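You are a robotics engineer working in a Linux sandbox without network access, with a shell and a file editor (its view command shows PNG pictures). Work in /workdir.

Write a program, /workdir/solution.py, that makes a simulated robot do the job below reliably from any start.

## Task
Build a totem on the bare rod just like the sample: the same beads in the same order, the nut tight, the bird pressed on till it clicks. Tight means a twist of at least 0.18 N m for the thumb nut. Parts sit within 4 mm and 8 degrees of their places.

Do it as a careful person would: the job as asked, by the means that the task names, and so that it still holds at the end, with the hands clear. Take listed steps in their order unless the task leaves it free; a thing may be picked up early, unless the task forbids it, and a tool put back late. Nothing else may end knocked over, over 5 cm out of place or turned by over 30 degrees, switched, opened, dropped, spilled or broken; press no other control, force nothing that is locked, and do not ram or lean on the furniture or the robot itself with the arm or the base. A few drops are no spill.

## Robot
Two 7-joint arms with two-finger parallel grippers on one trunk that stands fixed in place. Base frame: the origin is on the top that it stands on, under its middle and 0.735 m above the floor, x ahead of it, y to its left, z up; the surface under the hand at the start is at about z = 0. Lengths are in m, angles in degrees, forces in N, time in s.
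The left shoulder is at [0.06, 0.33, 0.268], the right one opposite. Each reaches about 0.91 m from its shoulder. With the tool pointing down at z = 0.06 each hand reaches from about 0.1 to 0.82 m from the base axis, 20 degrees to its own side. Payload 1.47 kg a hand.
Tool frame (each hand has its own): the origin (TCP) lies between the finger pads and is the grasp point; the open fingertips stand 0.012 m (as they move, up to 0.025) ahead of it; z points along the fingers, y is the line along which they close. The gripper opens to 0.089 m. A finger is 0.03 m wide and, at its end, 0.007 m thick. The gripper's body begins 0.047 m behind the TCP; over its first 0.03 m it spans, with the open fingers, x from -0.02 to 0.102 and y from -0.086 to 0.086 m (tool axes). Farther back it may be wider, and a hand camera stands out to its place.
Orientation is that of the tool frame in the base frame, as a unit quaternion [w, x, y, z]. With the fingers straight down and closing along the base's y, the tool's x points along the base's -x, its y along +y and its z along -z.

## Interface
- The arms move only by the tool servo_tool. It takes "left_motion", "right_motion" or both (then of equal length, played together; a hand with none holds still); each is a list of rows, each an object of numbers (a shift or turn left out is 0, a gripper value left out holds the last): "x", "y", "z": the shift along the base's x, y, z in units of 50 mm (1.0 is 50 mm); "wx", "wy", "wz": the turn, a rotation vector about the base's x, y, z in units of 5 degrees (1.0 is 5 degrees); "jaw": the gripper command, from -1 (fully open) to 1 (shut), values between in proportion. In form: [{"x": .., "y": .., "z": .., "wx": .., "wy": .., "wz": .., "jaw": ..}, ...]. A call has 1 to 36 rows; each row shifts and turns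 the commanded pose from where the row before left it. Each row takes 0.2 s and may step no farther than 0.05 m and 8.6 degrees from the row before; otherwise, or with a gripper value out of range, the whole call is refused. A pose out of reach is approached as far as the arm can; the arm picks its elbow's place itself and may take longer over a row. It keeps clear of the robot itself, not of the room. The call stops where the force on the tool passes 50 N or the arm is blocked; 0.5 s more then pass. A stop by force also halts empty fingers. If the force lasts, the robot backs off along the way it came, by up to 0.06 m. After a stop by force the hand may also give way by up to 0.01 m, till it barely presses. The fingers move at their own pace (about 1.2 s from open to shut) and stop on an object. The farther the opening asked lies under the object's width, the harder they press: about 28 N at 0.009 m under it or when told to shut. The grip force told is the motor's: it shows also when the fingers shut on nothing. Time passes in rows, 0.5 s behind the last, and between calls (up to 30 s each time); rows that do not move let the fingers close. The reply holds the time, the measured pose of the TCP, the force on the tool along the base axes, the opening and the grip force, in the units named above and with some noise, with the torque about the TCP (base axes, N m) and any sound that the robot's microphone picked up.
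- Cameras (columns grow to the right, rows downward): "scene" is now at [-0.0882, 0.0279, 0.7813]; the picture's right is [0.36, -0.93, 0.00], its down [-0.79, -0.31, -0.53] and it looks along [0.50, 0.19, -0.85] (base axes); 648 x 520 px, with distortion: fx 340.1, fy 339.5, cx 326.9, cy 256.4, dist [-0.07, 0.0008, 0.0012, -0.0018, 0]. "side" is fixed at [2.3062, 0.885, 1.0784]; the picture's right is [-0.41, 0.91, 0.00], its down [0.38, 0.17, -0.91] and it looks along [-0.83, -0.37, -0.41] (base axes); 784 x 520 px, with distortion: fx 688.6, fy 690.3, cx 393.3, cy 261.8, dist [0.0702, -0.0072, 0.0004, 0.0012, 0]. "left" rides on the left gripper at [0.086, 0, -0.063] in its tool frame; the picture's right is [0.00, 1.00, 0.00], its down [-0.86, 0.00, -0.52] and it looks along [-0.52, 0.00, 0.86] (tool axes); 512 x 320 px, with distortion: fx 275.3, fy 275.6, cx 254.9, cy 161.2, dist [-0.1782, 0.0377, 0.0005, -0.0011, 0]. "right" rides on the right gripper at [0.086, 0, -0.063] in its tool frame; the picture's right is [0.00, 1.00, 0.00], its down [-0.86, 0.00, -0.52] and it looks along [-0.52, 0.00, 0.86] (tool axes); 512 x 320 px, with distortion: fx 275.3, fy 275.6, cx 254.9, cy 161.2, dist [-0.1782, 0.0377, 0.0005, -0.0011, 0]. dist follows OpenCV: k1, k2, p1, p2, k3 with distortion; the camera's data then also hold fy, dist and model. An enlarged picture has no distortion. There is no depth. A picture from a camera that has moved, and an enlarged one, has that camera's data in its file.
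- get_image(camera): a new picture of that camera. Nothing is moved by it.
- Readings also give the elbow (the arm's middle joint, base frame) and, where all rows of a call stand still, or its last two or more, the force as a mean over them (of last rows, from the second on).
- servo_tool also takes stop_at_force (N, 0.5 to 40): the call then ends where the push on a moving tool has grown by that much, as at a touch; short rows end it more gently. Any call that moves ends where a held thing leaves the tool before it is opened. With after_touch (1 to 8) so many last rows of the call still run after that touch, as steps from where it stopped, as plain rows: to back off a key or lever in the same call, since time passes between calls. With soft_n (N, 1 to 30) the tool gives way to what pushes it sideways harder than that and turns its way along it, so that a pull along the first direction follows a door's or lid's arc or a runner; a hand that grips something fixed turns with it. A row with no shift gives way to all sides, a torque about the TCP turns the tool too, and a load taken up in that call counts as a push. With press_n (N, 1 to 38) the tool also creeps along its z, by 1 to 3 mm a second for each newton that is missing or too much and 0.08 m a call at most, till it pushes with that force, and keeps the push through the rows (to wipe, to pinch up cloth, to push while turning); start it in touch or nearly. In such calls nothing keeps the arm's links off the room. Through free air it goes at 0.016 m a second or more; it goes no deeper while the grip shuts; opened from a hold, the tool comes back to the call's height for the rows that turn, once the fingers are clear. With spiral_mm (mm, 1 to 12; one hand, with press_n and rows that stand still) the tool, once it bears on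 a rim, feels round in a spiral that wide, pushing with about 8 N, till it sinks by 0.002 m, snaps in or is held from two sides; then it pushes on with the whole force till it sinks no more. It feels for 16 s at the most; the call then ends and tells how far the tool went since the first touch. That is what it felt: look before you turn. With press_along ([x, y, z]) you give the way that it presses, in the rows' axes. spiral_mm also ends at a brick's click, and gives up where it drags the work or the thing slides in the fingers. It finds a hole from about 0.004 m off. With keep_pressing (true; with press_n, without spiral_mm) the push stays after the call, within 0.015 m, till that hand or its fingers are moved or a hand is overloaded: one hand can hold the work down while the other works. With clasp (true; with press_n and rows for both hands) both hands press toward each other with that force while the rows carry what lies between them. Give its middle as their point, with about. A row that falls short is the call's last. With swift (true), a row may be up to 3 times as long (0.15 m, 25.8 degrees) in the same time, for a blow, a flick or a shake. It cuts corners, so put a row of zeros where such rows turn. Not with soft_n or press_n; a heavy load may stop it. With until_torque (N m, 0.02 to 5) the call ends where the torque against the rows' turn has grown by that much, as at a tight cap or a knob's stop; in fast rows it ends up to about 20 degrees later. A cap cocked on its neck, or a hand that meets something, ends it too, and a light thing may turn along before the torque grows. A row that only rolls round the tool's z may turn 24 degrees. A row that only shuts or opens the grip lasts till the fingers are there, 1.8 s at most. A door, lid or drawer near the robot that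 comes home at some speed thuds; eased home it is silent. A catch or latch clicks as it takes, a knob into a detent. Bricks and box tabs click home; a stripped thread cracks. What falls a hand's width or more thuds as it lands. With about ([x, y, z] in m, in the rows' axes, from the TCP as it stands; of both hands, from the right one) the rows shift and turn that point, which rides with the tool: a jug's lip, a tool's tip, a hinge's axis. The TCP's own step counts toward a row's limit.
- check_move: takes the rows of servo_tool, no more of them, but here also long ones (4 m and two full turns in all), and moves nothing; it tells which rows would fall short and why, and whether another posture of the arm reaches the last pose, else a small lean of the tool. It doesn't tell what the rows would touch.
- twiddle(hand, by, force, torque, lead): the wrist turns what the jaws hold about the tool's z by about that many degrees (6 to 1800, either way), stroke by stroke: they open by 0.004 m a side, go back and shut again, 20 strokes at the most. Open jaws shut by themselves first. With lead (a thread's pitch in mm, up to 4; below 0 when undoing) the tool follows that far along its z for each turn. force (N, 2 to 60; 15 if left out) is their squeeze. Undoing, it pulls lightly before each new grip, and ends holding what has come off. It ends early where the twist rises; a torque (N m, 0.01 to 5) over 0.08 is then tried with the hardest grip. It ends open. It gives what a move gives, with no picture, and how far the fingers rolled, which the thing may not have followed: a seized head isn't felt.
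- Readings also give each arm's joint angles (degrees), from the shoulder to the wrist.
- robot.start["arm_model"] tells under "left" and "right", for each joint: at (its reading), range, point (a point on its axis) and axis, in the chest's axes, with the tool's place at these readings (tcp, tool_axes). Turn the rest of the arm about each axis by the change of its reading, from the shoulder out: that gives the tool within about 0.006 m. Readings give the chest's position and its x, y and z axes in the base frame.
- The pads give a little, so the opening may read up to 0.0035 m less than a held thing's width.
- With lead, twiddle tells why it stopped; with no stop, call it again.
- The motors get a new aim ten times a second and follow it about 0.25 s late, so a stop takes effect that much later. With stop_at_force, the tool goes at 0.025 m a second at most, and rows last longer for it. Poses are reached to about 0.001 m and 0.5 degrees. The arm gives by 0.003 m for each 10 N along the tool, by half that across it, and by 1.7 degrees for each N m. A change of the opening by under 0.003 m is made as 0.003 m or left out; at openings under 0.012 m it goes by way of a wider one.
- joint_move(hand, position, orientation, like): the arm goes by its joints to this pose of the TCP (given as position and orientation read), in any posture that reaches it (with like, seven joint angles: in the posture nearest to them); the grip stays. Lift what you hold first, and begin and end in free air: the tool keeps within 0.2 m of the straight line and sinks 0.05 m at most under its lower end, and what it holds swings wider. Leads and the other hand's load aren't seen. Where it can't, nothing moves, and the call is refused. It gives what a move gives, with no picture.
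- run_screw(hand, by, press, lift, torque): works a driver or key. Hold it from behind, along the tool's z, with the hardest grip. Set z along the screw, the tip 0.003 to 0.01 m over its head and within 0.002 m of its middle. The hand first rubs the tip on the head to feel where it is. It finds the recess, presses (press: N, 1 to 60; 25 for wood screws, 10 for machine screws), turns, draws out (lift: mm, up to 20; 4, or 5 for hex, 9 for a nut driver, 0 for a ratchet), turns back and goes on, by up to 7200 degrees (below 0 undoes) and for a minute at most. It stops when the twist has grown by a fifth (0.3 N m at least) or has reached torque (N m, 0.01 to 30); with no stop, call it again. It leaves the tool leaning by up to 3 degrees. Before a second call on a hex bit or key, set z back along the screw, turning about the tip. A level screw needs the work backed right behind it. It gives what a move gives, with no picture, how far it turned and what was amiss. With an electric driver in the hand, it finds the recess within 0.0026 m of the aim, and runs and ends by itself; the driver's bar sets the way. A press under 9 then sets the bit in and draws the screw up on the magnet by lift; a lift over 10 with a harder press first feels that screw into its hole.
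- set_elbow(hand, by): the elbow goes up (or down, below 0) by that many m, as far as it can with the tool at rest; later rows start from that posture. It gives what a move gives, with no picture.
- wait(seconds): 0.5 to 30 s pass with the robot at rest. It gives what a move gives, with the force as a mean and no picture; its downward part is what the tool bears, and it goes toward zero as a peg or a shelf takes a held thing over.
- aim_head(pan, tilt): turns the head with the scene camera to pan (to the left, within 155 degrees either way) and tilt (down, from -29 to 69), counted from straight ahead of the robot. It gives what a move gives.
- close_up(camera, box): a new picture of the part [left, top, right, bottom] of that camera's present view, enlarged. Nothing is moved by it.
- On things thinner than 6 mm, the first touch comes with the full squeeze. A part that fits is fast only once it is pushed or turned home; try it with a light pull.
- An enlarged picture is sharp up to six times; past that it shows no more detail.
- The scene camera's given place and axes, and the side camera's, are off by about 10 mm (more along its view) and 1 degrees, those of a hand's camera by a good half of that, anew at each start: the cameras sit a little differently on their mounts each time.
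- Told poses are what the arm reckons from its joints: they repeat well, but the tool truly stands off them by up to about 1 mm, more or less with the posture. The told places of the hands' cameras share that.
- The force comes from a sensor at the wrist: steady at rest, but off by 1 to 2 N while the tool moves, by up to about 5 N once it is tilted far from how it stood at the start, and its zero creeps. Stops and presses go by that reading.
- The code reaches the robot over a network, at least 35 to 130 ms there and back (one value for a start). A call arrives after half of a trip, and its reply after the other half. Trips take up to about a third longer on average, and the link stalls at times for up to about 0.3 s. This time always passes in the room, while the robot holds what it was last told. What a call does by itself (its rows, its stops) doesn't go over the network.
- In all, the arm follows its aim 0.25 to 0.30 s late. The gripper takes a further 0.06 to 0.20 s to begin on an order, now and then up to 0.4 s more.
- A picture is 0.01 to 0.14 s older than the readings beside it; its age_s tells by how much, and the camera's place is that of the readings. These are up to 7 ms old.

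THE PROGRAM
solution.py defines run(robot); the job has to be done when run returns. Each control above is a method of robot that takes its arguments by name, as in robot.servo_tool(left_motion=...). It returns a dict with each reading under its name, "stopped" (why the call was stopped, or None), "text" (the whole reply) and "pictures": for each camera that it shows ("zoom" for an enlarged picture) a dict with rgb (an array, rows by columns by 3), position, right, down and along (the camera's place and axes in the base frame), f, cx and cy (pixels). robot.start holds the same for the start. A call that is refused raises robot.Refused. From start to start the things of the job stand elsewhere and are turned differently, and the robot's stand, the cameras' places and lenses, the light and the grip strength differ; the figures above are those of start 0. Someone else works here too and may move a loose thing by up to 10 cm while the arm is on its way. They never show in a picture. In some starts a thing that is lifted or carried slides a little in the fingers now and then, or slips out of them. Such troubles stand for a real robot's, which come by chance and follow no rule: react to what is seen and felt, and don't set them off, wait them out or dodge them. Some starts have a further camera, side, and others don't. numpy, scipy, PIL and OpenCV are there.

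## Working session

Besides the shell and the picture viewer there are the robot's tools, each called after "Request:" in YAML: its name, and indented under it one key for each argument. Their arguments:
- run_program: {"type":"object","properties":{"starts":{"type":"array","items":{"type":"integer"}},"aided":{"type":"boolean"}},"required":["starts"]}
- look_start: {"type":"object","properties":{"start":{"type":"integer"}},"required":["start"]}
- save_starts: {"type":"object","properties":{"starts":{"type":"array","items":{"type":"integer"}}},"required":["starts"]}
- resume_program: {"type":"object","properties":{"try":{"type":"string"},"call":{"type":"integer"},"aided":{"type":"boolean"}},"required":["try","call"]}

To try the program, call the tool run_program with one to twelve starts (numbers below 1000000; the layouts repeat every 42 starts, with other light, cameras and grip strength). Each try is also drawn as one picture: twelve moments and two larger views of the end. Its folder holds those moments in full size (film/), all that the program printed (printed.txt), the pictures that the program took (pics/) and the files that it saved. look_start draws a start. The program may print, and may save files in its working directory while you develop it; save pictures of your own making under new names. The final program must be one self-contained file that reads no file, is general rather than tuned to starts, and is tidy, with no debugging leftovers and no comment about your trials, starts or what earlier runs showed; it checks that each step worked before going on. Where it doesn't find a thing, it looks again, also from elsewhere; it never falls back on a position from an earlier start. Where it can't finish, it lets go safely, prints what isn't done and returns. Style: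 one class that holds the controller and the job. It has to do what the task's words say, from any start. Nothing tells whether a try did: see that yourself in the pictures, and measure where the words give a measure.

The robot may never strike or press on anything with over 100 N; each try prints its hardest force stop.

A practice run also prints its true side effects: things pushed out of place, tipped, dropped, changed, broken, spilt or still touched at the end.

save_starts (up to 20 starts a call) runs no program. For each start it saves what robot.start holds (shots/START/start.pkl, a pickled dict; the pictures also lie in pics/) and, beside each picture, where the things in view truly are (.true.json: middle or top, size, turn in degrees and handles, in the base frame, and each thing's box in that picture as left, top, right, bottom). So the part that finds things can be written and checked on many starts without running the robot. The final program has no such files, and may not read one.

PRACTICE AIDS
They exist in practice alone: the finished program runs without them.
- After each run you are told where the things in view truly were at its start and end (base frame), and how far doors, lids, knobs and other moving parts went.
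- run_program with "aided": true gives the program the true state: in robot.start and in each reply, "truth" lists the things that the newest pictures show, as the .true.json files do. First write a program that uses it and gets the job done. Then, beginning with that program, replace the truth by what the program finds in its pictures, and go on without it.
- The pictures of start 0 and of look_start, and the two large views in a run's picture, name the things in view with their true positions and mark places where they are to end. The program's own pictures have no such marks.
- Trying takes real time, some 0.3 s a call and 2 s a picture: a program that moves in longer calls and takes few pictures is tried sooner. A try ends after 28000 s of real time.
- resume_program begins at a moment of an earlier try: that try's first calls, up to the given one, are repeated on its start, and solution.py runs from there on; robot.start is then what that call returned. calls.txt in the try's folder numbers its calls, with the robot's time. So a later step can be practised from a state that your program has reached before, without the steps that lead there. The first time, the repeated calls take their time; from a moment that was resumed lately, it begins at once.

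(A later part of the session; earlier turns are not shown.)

Request:
run_program:
  starts: [1,5,14,44,46,48,49,50,52,53,54,55]
  aided: true

```text
start 1: the program ran to its end; ended at 345 s after 221 calls; force stops 0; side effects: none; picture: runs/037_start1/film.png
truly, at the start (base frame, m): totem stand middle [0.334, 0.337, 0.144], turned 99.0 degrees; ball bead middle [0.47, 0.385, 0.02], turned 126.0 degrees; saucer bead middle [0.377, 0.473, 0.009], turned 20.0 degrees; melon bead middle [0.509, 0.498, 0.018], turned -72.0 degrees; drum bead middle [0.186, 0.327, 0.015], turned -78.0 degrees; diamond bead middle [0.291, 0.175, 0.015], turned 96.0 degrees; bell bead middle [0.489, 0.577, 0.017], turned 14.0 degrees; berry bead middle [0.252, 0.481, 0.014], turned 25.0 degrees; thumb nut middle [0.444, 0.173, 0.007], turned 83.0 degrees; bird finial middle [0.176, 0.477, 0.012], turned 98.0 degrees; sample totem middle [0.048, 0.491, 0.163], turned 125.0 degrees
truly, at the end (base frame, m): totem stand middle [0.334, 0.337, 0.144], turned 99.0 degrees; ball bead middle [0.335, 0.337, 0.065], turned 126.0 degrees; saucer bead middle [0.333, 0.338, 0.094], turned 2.0 degrees; melon bead middle [0.334, 0.338, 0.121], turned -65.0 degrees; drum bead middle [0.186, 0.327, 0.015], turned -78.0 degrees; diamond bead middle [0.291, 0.175, 0.015], turned 96.0 degrees; bell bead middle [0.489, 0.577, 0.017], turned 14.0 degrees; berry bead middle [0.252, 0.481, 0.014], turned 25.0 degrees; thumb nut middle [0.444, 0.173, 0.007], turned 83.0 degrees; bird finial middle [0.176, 0.477, 0.012], turned 98.0 degrees; sample totem middle [0.048, 0.491, 0.163], turned 125.0 degrees
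The drum: it is out of reach.
The drum: it is out of reach.
The drum: it is out of reach.
The drum: it is out of reach.
The drum: it is out of reach.
The drum: it is out of reach.
The drum: it is out of reach.
The drum: it is out of reach.
The drum: it is out of reach.
The drum: it is out of reach.
The totem is not done: the drum is not on the rod. On the rod: ball, saucer, melon.

start 5: the program ran to its end; ended at 670 s after 364 calls; force stops 0; side effects: none; picture: runs/037_start5/film.png
truly, at the start (base frame, m): totem stand middle [0.462, 0.167, 0.144], turned 48.0 degrees; ball bead middle [0.664, 0.057, 0.02], turned -71.0 degrees; saucer bead middle [0.308, 0.221, 0.009], turned 130.0 degrees; melon bead middle [0.563, 0.06, 0.018], turned -45.0 degrees; drum bead middle [0.388, -0.089, 0.015], turned -112.0 degrees; diamond bead middle [0.209, 0.042, 0.015], turned 52.0 degrees; bell bead middle [0.629, 0.205, 0.017], turned -11.0 degrees; berry bead middle [0.427, 0.317, 0.014], turned 78.0 degrees; thumb nut middle [0.387, -0.196, 0.007], turned -30.0 degrees; bird finial middle [0.766, 0.176, 0.012], turned -79.0 degrees; sample totem middle [0.37, 0.445, 0.163], turned 33.0 degrees; barrel bead middle [0.361, -0.021, 0.023], turned 45.0 degrees; cone bead middle [0.495, -0.014, 0.016], turned 45.0 degrees
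truly, at the end (base frame, m): totem stand middle [0.462, 0.167, 0.144], turned 48.0 degrees; ball bead middle [0.462, 0.166, 0.065], turned 32.0 degrees; saucer bead middle [0.461, 0.167, 0.094], turned 46.0 degrees; melon bead middle [0.463, 0.166, 0.121], turned 67.0 degrees; drum bead middle [0.462, 0.167, 0.154], turned -86.0 degrees; diamond bead middle [0.462, 0.166, 0.184], turned 90.0 degrees; bell bead middle [0.462, 0.166, 0.216], turned 9.0 degrees; berry bead middle [0.462, 0.167, 0.246], turned 67.0 degrees; thumb nut middle [0.462, 0.167, 0.267], turned -24.0 degrees; bird finial middle [0.461, 0.167, 0.303], turned -21.0 degrees; sample totem middle [0.37, 0.445, 0.163], turned 33.0 degrees

start 14: the program ran to its end; ended at 653 s after 337 calls; force stops 0; side effects: none; picture: runs/037_start14/film.png
truly, at the start (base frame, m): totem stand middle [0.427, 0.195, 0.144], turned 11.0 degrees; ball bead middle [0.413, 0.317, 0.02], turned -17.0 degrees; saucer bead middle [0.44, 0.489, 0.009], turned 64.0 degrees; melon bead middle [0.566, 0.235, 0.018], turned 14.0 degrees; drum bead middle [0.464, -0.029, 0.015], turned 172.0 degrees; diamond bead middle [0.235, 0.183, 0.015], turned -166.0 degrees; bell bead middle [0.616, 0.416, 0.017], turned 36.0 degrees; berry bead middle [0.344, 0.4, 0.014], turned -156.0 degrees; thumb nut middle [0.42, 0.389, 0.007], turned -52.0 degrees; bird finial middle [0.504, 0.385, 0.012], turned 1.0 degrees; barrel bead middle [0.47, 0.04, 0.023], turned 90.0 degrees; sample totem middle [0.207, 0.437, 0.163], turned 101.0 degrees; cone bead middle [0.56, 0.14, 0.016], turned 90.0 degrees
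truly, at the end (base frame, m): totem stand middle [0.427, 0.195, 0.144], turned 11.0 degrees; ball bead middle [0.426, 0.195, 0.065], turned -25.0 degrees; saucer bead middle [0.427, 0.195, 0.094], turned 84.0 degrees; melon bead middle [0.427, 0.195, 0.121], turned 41.0 degrees; drum bead middle [0.427, 0.195, 0.154], turned 117.0 degrees; diamond bead middle [0.427, 0.195, 0.184], turned 101.0 degrees; bell bead middle [0.427, 0.195, 0.216], turned 29.0 degrees; berry bead middle [0.426, 0.195, 0.246], turned 35.0 degrees; thumb nut middle [0.427, 0.195, 0.267], turned -152.0 degrees; bird finial middle [0.426, 0.195, 0.303], turned 6.0 degrees; sample totem middle [0.207, 0.437, 0.163], turned 101.0 degrees

start 44: the program ran to its end; ended at 702 s after 389 calls; force stops 0; side effects: none; picture: runs/037_start44/film.png
truly, at the start (base frame, m): totem stand middle [0.474, 0.163, 0.144], turned 45.0 degrees; ball bead middle [0.431, -0.121, 0.02], turned -68.0 degrees; saucer bead middle [0.602, 0.109, 0.009], turned -16.0 degrees; melon bead middle [0.797, 0.196, 0.018], turned 53.0 degrees; drum bead middle [0.305, 0.126, 0.015], turned -81.0 degrees; diamond bead middle [0.348, 0.202, 0.015], turned -111.0 degrees; bell bead middle [0.692, 0.187, 0.017], turned 179.0 degrees; berry bead middle [0.613, 0.262, 0.014], turned 119.0 degrees; thumb nut middle [0.442, 0.311, 0.007], turned 21.0 degrees; bird finial middle [0.539, 0.409, 0.012], turned -15.0 degrees; sample totem middle [0.333, 0.384, 0.163], turned 67.0 degrees; cone bead middle [0.495, -0.014, 0.016], turned 45.0 degrees; barrel bead middle [0.361, -0.021, 0.023], turned 45.0 degrees
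truly, at the end (base frame, m): totem stand middle [0.473, 0.162, 0.144], turned 45.0 degrees; ball bead middle [0.473, 0.162, 0.065], turned -38.0 degrees; saucer bead middle [0.473, 0.163, 0.094], turned -29.0 degrees; melon bead middle [0.473, 0.162, 0.121], turned -58.0 degrees; drum bead middle [0.472, 0.163, 0.154], turned -86.0 degrees; diamond bead middle [0.473, 0.162, 0.184], turned -125.0 degrees; bell bead middle [0.473, 0.161, 0.216], turned 137.0 degrees; berry bead middle [0.473, 0.162, 0.246], turned 111.0 degrees; thumb nut middle [0.473, 0.162, 0.267], turned 44.0 degrees; bird finial middle [0.472, 0.163, 0.303], turned -19.0 degrees; sample totem middle [0.333, 0.384, 0.163], turned 67.0 degrees
The nut: it is no longer where it was.
The nut: it slid to the fingertips.

start 46: the program ran to its end; ended at 641 s after 358 calls; force stops 0; side effects: none; picture: runs/037_start46/film.png
truly, at the start (base frame, m): totem stand middle [0.407, 0.183, 0.144], turned 17.0 degrees; ball bead middle [0.292, 0.089, 0.02], turned 14.0 degrees; saucer bead middle [0.504, 0.334, 0.009], turned 120.0 degrees; melon bead middle [0.642, 0.08, 0.018], turned 35.0 degrees; drum bead middle [0.192, 0.074, 0.015], turned 38.0 degrees; diamond bead middle [0.631, 0.254, 0.015], turned -96.0 degrees; bell bead middle [0.695, 0.176, 0.017], turned -94.0 degrees; berry bead middle [0.555, 0.221, 0.014], turned 64.0 degrees; thumb nut middle [0.364, -0.017, 0.007], turned 16.0 degrees; bird finial middle [0.147, 0.005, 0.012], turned 52.0 degrees; cone bead middle [0.46, -0.05, 0.016], turned 45.0 degrees; sample totem middle [0.348, 0.42, 0.163], turned 80.0 degrees; barrel bead middle [0.325, -0.057, 0.023], turned 45.0 degrees
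truly, at the end (base frame, m): totem stand middle [0.407, 0.183, 0.144], turned 17.0 degrees; ball bead middle [0.408, 0.183, 0.065], turned 39.0 degrees; saucer bead middle [0.407, 0.184, 0.094], turned 64.0 degrees; melon bead middle [0.406, 0.183, 0.121], turned 164.0 degrees; drum bead middle [0.408, 0.184, 0.154], turned 48.0 degrees; diamond bead middle [0.407, 0.183, 0.184], turned 174.0 degrees; bell bead middle [0.408, 0.184, 0.216], turned -105.0 degrees; berry bead middle [0.406, 0.183, 0.246], turned 69.0 degrees; thumb nut middle [0.407, 0.183, 0.267], turned 12.0 degrees; bird finial middle [0.408, 0.183, 0.303], turned 141.0 degrees; sample totem middle [0.348, 0.42, 0.163], turned 80.0 degrees

start 48: the program ran to its end; ended at 679 s after 356 calls; force stops 0; side effects: none; picture: runs/037_start48/film.png
truly, at the start (base frame, m): totem stand middle [0.476, 0.302, 0.144], turned 152.0 degrees; ball bead middle [0.703, 0.175, 0.02], turned 33.0 degrees; saucer bead middle [0.674, 0.316, 0.009], turned -35.0 degrees; melon bead middle [0.595, 0.2, 0.018], turned 50.0 degrees; drum bead middle [0.25, 0.089, 0.015], turned 9.0 degrees; diamond bead middle [0.4, 0.155, 0.015], turned -50.0 degrees; bell bead middle [0.759, 0.232, 0.017], turned -142.0 degrees; berry bead middle [0.579, 0.432, 0.014], turned 31.0 degrees; thumb nut middle [0.357, 0.067, 0.007], turned -23.0 degrees; bird finial middle [0.537, 0.153, 0.012], turned 137.0 degrees; sample totem middle [0.401, 0.495, 0.163], turned 29.0 degrees; barrel bead middle [0.396, 0.014, 0.023], turned 45.0 degrees; cone bead middle [0.53, 0.021, 0.016], turned 45.0 degrees
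truly, at the end (base frame, m): totem stand middle [0.476, 0.302, 0.144], turned 152.0 degrees; ball bead middle [0.477, 0.301, 0.065], turned 38.0 degrees; saucer bead middle [0.477, 0.303, 0.094], turned 13.0 degrees; melon bead middle [0.477, 0.301, 0.121], turned 128.0 degrees; drum bead middle [0.476, 0.302, 0.154], turned 88.0 degrees; diamond bead middle [0.476, 0.301, 0.184], turned -24.0 degrees; bell bead middle [0.476, 0.301, 0.216], turned -179.0 degrees; berry bead middle [0.477, 0.301, 0.246], turned -2.0 degrees; thumb nut middle [0.476, 0.302, 0.267], turned -23.0 degrees; bird finial middle [0.477, 0.302, 0.303], turned -151.0 degrees; sample totem middle [0.401, 0.495, 0.163], turned 29.0 degrees
The nut: it is no longer where it was.

start 49: the program ran to its end; ended at 498 s after 345 calls; force stops 0; side effects: none; picture: runs/037_start49/film.png
truly, at the start (base frame, m): totem stand middle [0.271, 0.357, 0.144], turned -9.0 degrees; ball bead middle [0.604, 0.087, 0.02], turned -54.0 degrees; saucer bead middle [0.443, 0.5, 0.009], turned 20.0 degrees; melon bead middle [0.476, 0.408, 0.018], turned 150.0 degrees; drum bead middle [0.311, 0.144, 0.015], turned 113.0 degrees; diamond bead middle [0.451, 0.295, 0.015], turned -90.0 degrees; bell bead middle [0.548, 0.57, 0.017], turned -52.0 degrees; berry bead middle [0.298, 0.507, 0.014], turned -66.0 degrees; thumb nut middle [0.606, 0.368, 0.007], turned 72.0 degrees; bird finial middle [0.34, 0.603, 0.012], turned -172.0 degrees; barrel bead middle [0.47, 0.14, 0.023], turned 90.0 degrees; sample totem middle [0.173, 0.551, 0.163], turned 77.0 degrees; cone bead middle [0.56, 0.24, 0.016], turned 90.0 degrees
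truly, at the end (base frame, m): totem stand middle [0.27, 0.357, 0.144], turned -9.0 degrees; ball bead middle [0.271, 0.358, 0.065], turned -85.0 degrees; saucer bead middle [0.27, 0.356, 0.094], turned 18.0 degrees; melon bead middle [0.271, 0.356, 0.121], turned 66.0 degrees; drum bead middle [0.271, 0.357, 0.154], turned -162.0 degrees; diamond bead middle [0.27, 0.357, 0.184], turned -96.0 degrees; bell bead middle [0.269, 0.356, 0.216], turned -95.0 degrees; berry bead middle [0.27, 0.356, 0.247], turned 142.0 degrees; thumb nut middle [0.27, 0.357, 0.274], turned 121.0 degrees; bird finial middle [0.34, 0.603, 0.012], turned -172.0 degrees; sample totem middle [0.173, 0.551, 0.163], turned 77.0 degrees
The melon: the lift was stopped.
The drum: it found no way there; nothing moved.
The totem is not done: no hand reaches the top of the rod. On the rod: ball, saucer, melon, drum, diamond, bell, berry, nut.

start 50: the program ran to its end; ended at 542 s after 362 calls; force stops 0; side effects: none; picture: runs/037_start50/film.png
truly, at the start (base frame, m): totem stand middle [0.513, 0.181, 0.144], turned -148.0 degrees; ball bead middle [0.358, -0.161, 0.02], turned 83.0 degrees; saucer bead middle [0.665, 0.301, 0.009], turned -50.0 degrees; melon bead middle [0.635, 0.053, 0.018], turned 71.0 degrees; drum bead middle [0.403, 0.033, 0.015], turned 99.0 degrees; diamond bead middle [0.349, 0.093, 0.015], turned -166.0 degrees; bell bead middle [0.587, 0.341, 0.017], turned 34.0 degrees; berry bead middle [0.369, 0.301, 0.014], turned 67.0 degrees; thumb nut middle [0.653, 0.216, 0.007], turned 160.0 degrees; bird finial middle [0.691, 0.115, 0.012], turned -155.0 degrees; sample totem middle [0.406, 0.44, 0.163], turned 38.0 degrees; cone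 bead middle [0.495, -0.014, 0.016], turned 45.0 degrees; barrel bead middle [0.361, -0.021, 0.023], turned 45.0 degrees
truly, at the end (base frame, m): totem stand middle [0.513, 0.182, 0.144], turned -148.0 degrees; ball bead middle [0.513, 0.181, 0.065], turned 48.0 degrees; saucer bead middle [0.512, 0.182, 0.094], turned 33.0 degrees; melon bead middle [0.513, 0.181, 0.121], turned 85.0 degrees; drum bead middle [0.513, 0.182, 0.154], turned 42.0 degrees; diamond bead middle [0.512, 0.182, 0.184], turned -180.0 degrees; bell bead middle [0.513, 0.182, 0.216], turned 14.0 degrees; berry bead middle [0.512, 0.181, 0.247], turned 56.0 degrees; thumb nut middle [0.621, 0.13, 0.007], turned 159.0 degrees; bird finial middle [0.691, 0.115, 0.012], turned -155.0 degrees; sample totem middle [0.406, 0.44, 0.163], turned 38.0 degrees
The drum: it slipped.
The nut: it moved, or something is in the way.
The nut: it lies elsewhere now.
The nut: it is no longer where it was.
The nut: it is no longer where it was.
The nut: it is no longer where it was.
The nut: it is no longer where it was.
The nut: it is no longer where it was.
The nut: it is no longer where it was.
The nut: it is no longer where it was.
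The nut: it is no longer where it was.
The totem is not done: the nut is not on the rod. On the rod: ball, saucer, melon, drum, diamond, bell, berry.

start 52: the program ran to its end; ended at 572 s after 419 calls; force stops 0; side effects: none; picture: runs/037_start52/film.png
truly, at the start (base frame, m): totem stand middle [0.46, 0.172, 0.144], turned 46.0 degrees; ball bead middle [0.394, 0.042, 0.02], turned 160.0 degrees; saucer bead middle [0.501, 0.307, 0.009], turned 32.0 degrees; melon bead middle [0.582, 0.063, 0.018], turned -107.0 degrees; drum bead middle [0.284, 0.192, 0.015], turned -119.0 degrees; diamond bead middle [0.243, -0.044, 0.015], turned 110.0 degrees; bell bead middle [0.691, 0.25, 0.017], turned -106.0 degrees; berry bead middle [0.605, 0.165, 0.014], turned -25.0 degrees; bird finial middle [0.35, 0.25, 0.012], turned -137.0 degrees; sample totem middle [0.401, 0.419, 0.163], turned 66.0 degrees; barrel bead middle [0.361, -0.021, 0.023], turned 45.0 degrees; cone bead middle [0.495, -0.014, 0.016], turned 45.0 degrees
truly, at the end (base frame, m): totem stand middle [0.46, 0.172, 0.144], turned 46.0 degrees; ball bead middle [0.461, 0.173, 0.065], turned 130.0 degrees; saucer bead middle [0.461, 0.172, 0.094], turned -47.0 degrees; melon bead middle [0.459, 0.171, 0.121], turned 2.0 degrees; drum bead middle [0.459, 0.172, 0.154], turned -33.0 degrees; diamond bead middle [0.46, 0.171, 0.184], turned 132.0 degrees; bell bead middle [0.459, 0.172, 0.216], turned -40.0 degrees; berry bead middle [0.46, 0.173, 0.247], turned -56.0 degrees; thumb nut middle [0.366, 0.072, 0.007], turned -26.0 degrees; bird finial middle [0.35, 0.25, 0.012], turned -137.0 degrees; sample totem middle [0.401, 0.419, 0.163], turned 66.0 degrees
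The nut: it is no longer where it was.
The nut: this hand cannot bring it to the rod.
The nut: this hand cannot bring it to the rod.
The nut: it moved, or something is in the way.
The nut: it is no longer where it was.
The nut: it moved, or something is in the way.
The nut: it moved, or something is in the way.
The nut: it moved, or something is in the way.
The nut: it moved, or something is in the way.
The nut: it moved, or something is in the way.
The totem is not done: the nut is not on the rod. On the rod: ball, saucer, melon, drum, diamond, bell, berry.

start 53: the program ran to its end; ended at 757 s after 393 calls; force stops 0; side effects: none; picture: runs/037_start53/film.png
truly, at the start (base frame, m): totem stand middle [0.423, 0.144, 0.144], turned -60.0 degrees; ball bead middle [0.366, -0.142, 0.02], turned 41.0 degrees; saucer bead middle [0.554, 0.343, 0.009], turned 92.0 degrees; melon bead middle [0.49, 0.266, 0.018], turned 126.0 degrees; drum bead middle [0.234, 0.129, 0.015], turned -44.0 degrees; diamond bead middle [0.644, 0.24, 0.015], turned 18.0 degrees; bell bead middle [0.638, 0.094, 0.017], turned -28.0 degrees; berry bead middle [0.718, 0.27, 0.014], turned -131.0 degrees; thumb nut middle [0.311, 0.24, 0.007], turned 17.0 degrees; bird finial middle [0.457, -0.086, 0.012], turned -138.0 degrees; sample totem middle [0.415, 0.409, 0.163], turned 28.0 degrees; cone bead middle [0.495, -0.014, 0.016], turned 45.0 degrees; barrel bead middle [0.361, -0.021, 0.023], turned 45.0 degrees
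truly, at the end (base frame, m): totem stand middle [0.422, 0.144, 0.144], turned -60.0 degrees; ball bead middle [0.423, 0.144, 0.065], turned 52.0 degrees; saucer bead middle [0.423, 0.144, 0.094], turned 44.0 degrees; melon bead middle [0.422, 0.144, 0.121], turned -48.0 degrees; drum bead middle [0.422, 0.145, 0.154], turned -21.0 degrees; diamond bead middle [0.421, 0.144, 0.184], turned 89.0 degrees; bell bead middle [0.421, 0.145, 0.216], turned 39.0 degrees; berry bead middle [0.422, 0.145, 0.246], turned -107.0 degrees; thumb nut middle [0.422, 0.144, 0.267], turned -72.0 degrees; bird finial middle [0.457, -0.086, 0.012], turned -138.0 degrees
The diamond: the lift was stopped.
The bird: it is out of reach.
The bird: it is no longer where it was.
The bird: it is out of reach.
The bird: it is out of reach.
The bird: it is out of reach.
The bird: it is out of reach.
The bird: it is out of reach.
The bird: it is out of reach.
The bird: it is out of reach.
The bird: it is out of reach.
The totem is not done: the bird is not on the rod. On the rod: ball, saucer, melon, drum, diamond, bell, berry, nut.

start 54: the program ran to its end; ended at 668 s after 359 calls; force stops 0; side effects: none; picture: runs/037_start54/film.png
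truly, at the start (base frame, m): totem stand middle [0.462, 0.175, 0.144], turned -139.0 degrees; ball bead middle [0.364, -0.178, 0.02], turned -121.0 degrees; saucer bead middle [0.638, 0.333, 0.009], turned -121.0 degrees; melon bead middle [0.66, 0.121, 0.018], turned -158.0 degrees; drum bead middle [0.347, 0.095, 0.015], turned -139.0 degrees; diamond bead middle [0.495, 0.355, 0.015], turned -150.0 degrees; bell bead middle [0.723, 0.199, 0.017], turned -29.0 degrees; berry bead middle [0.578, 0.29, 0.014], turned -35.0 degrees; thumb nut middle [0.388, 0.281, 0.007], turned 144.0 degrees; bird finial middle [0.487, -0.112, 0.012], turned -67.0 degrees; sample totem middle [0.32, 0.411, 0.163], turned 74.0 degrees; cone bead middle [0.495, -0.014, 0.016], turned 45.0 degrees; barrel bead middle [0.361, -0.021, 0.023], turned 45.0 degrees
truly, at the end (base frame, m): totem stand middle [0.462, 0.176, 0.144], turned -139.0 degrees; ball bead middle [0.462, 0.177, 0.065], turned -41.0 degrees; saucer bead middle [0.461, 0.175, 0.094], turned -103.0 degrees; melon bead middle [0.461, 0.176, 0.121], turned -77.0 degrees; drum bead middle [0.461, 0.176, 0.154], turned -136.0 degrees; diamond bead middle [0.462, 0.175, 0.184], turned 134.0 degrees; bell bead middle [0.463, 0.176, 0.216], turned 52.0 degrees; berry bead middle [0.462, 0.176, 0.246], turned -42.0 degrees; thumb nut middle [0.462, 0.176, 0.267], turned 25.0 degrees; bird finial middle [0.463, 0.176, 0.303], turned -179.0 degrees; sample totem middle [0.32, 0.411, 0.163], turned 74.0 degrees

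start 55: the program ran to its end; ended at 679 s after 394 calls; force stops 0; side effects: none; picture: runs/037_start55/film.png
truly, at the start (base frame, m): totem stand middle [0.471, 0.387, 0.144], turned 115.0 degrees; ball bead middle [0.406, 0.006, 0.02], turned 138.0 degrees; saucer bead middle [0.428, 0.576, 0.009], turned 141.0 degrees; melon bead middle [0.276, 0.362, 0.018], turned 30.0 degrees; drum bead middle [0.408, 0.192, 0.015], turned 149.0 degrees; diamond bead middle [0.244, 0.255, 0.015], turned -93.0 degrees; bell bead middle [0.566, 0.554, 0.017], turned 85.0 degrees; berry bead middle [0.488, 0.247, 0.014], turned -10.0 degrees; thumb nut middle [0.353, 0.265, 0.007], turned -129.0 degrees; bird finial middle [0.583, 0.106, 0.012], turned 15.0 degrees; barrel bead middle [0.47, 0.14, 0.023], turned 90.0 degrees; sample totem middle [0.163, 0.51, 0.163], turned 125.0 degrees; cone bead middle [0.56, 0.24, 0.016], turned 90.0 degrees
truly, at the end (base frame, m): totem stand middle [0.471, 0.387, 0.144], turned 115.0 degrees; ball bead middle [0.47, 0.387, 0.065], turned -103.0 degrees; saucer bead middle [0.471, 0.387, 0.094], turned 152.0 degrees; melon bead middle [0.471, 0.388, 0.121], turned 133.0 degrees; drum bead middle [0.471, 0.387, 0.154], turned -115.0 degrees; bell bead middle [0.47, 0.387, 0.216], turned -16.0 degrees; berry bead middle [0.471, 0.388, 0.246], turned -1.0 degrees; thumb nut middle [0.471, 0.387, 0.267], turned 172.0 degrees; bird finial middle [0.471, 0.388, 0.303], turned -155.0 degrees; sample totem middle [0.163, 0.51, 0.163], turned 125.0 degrees
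The diamond: it moved, or something is in the way.
The diamond: it lies elsewhere now.
The nut: it slid to the fingertips.
```

```bash
cd /workdir/dev; ls; ls parts; wc -l parts/*; cat brief.py; ls /workdir; ls /workdir/tries 2>/dev/null | tail -20
```

```text
aid.py
birdfit.py
brief.py
data.py
dbg.py
e.py
kin.py
lay.py
mk.sh
mont.py
mounts.pkl
old
parts
r_all.py
r_sv.py
r_sw.py
r_x.py
reach.py
shape
shifts.py
sub.py
summ.py
t.py
xlib.py
10_head.py
15_kinds.py
20_link.py
30_kin.py
35_shapes.py
40_sight.py
50_job.py
90_run.py
   42 parts/10_head.py
   32 parts/15_kinds.py
   79 parts/20_link.py
  292 parts/30_kin.py
   41 parts/35_shapes.py
  362 parts/40_sight.py
  457 parts/50_job.py
    4 parts/90_run.py
 1309 total
import sys,glob,re,os
for d in sorted(glob.glob(f'/workdir/runs/{sys.argv[1]}_*'),key=lambda d:int(d.split('start')[1])):
    if not os.path.exists(d+'/log.txt'): continue
    L=open(d+'/log.txt').read().split('\n'); print('==',d.split('_')[-1],L[-2][:30])
    for l in L:
        if re.search(r'TROUBLE|FOUND|REFUSED|left the tool|heard: (?!snap)|snapped False|on_rod \w+ \d+ True 0\.[34]|load \d+ 0\.[0-3]|tip \d+ 0\.[0-3]|out of reach|blocked|passe',l) or ('MISSING' in l and 'set()' not in l): print('  ',re.sub(r'F \[.*?\] T \[.*?\]|; the commanded.*?one','',l)[:170])
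dev
pics
runs
shots
solution.py
start0
```

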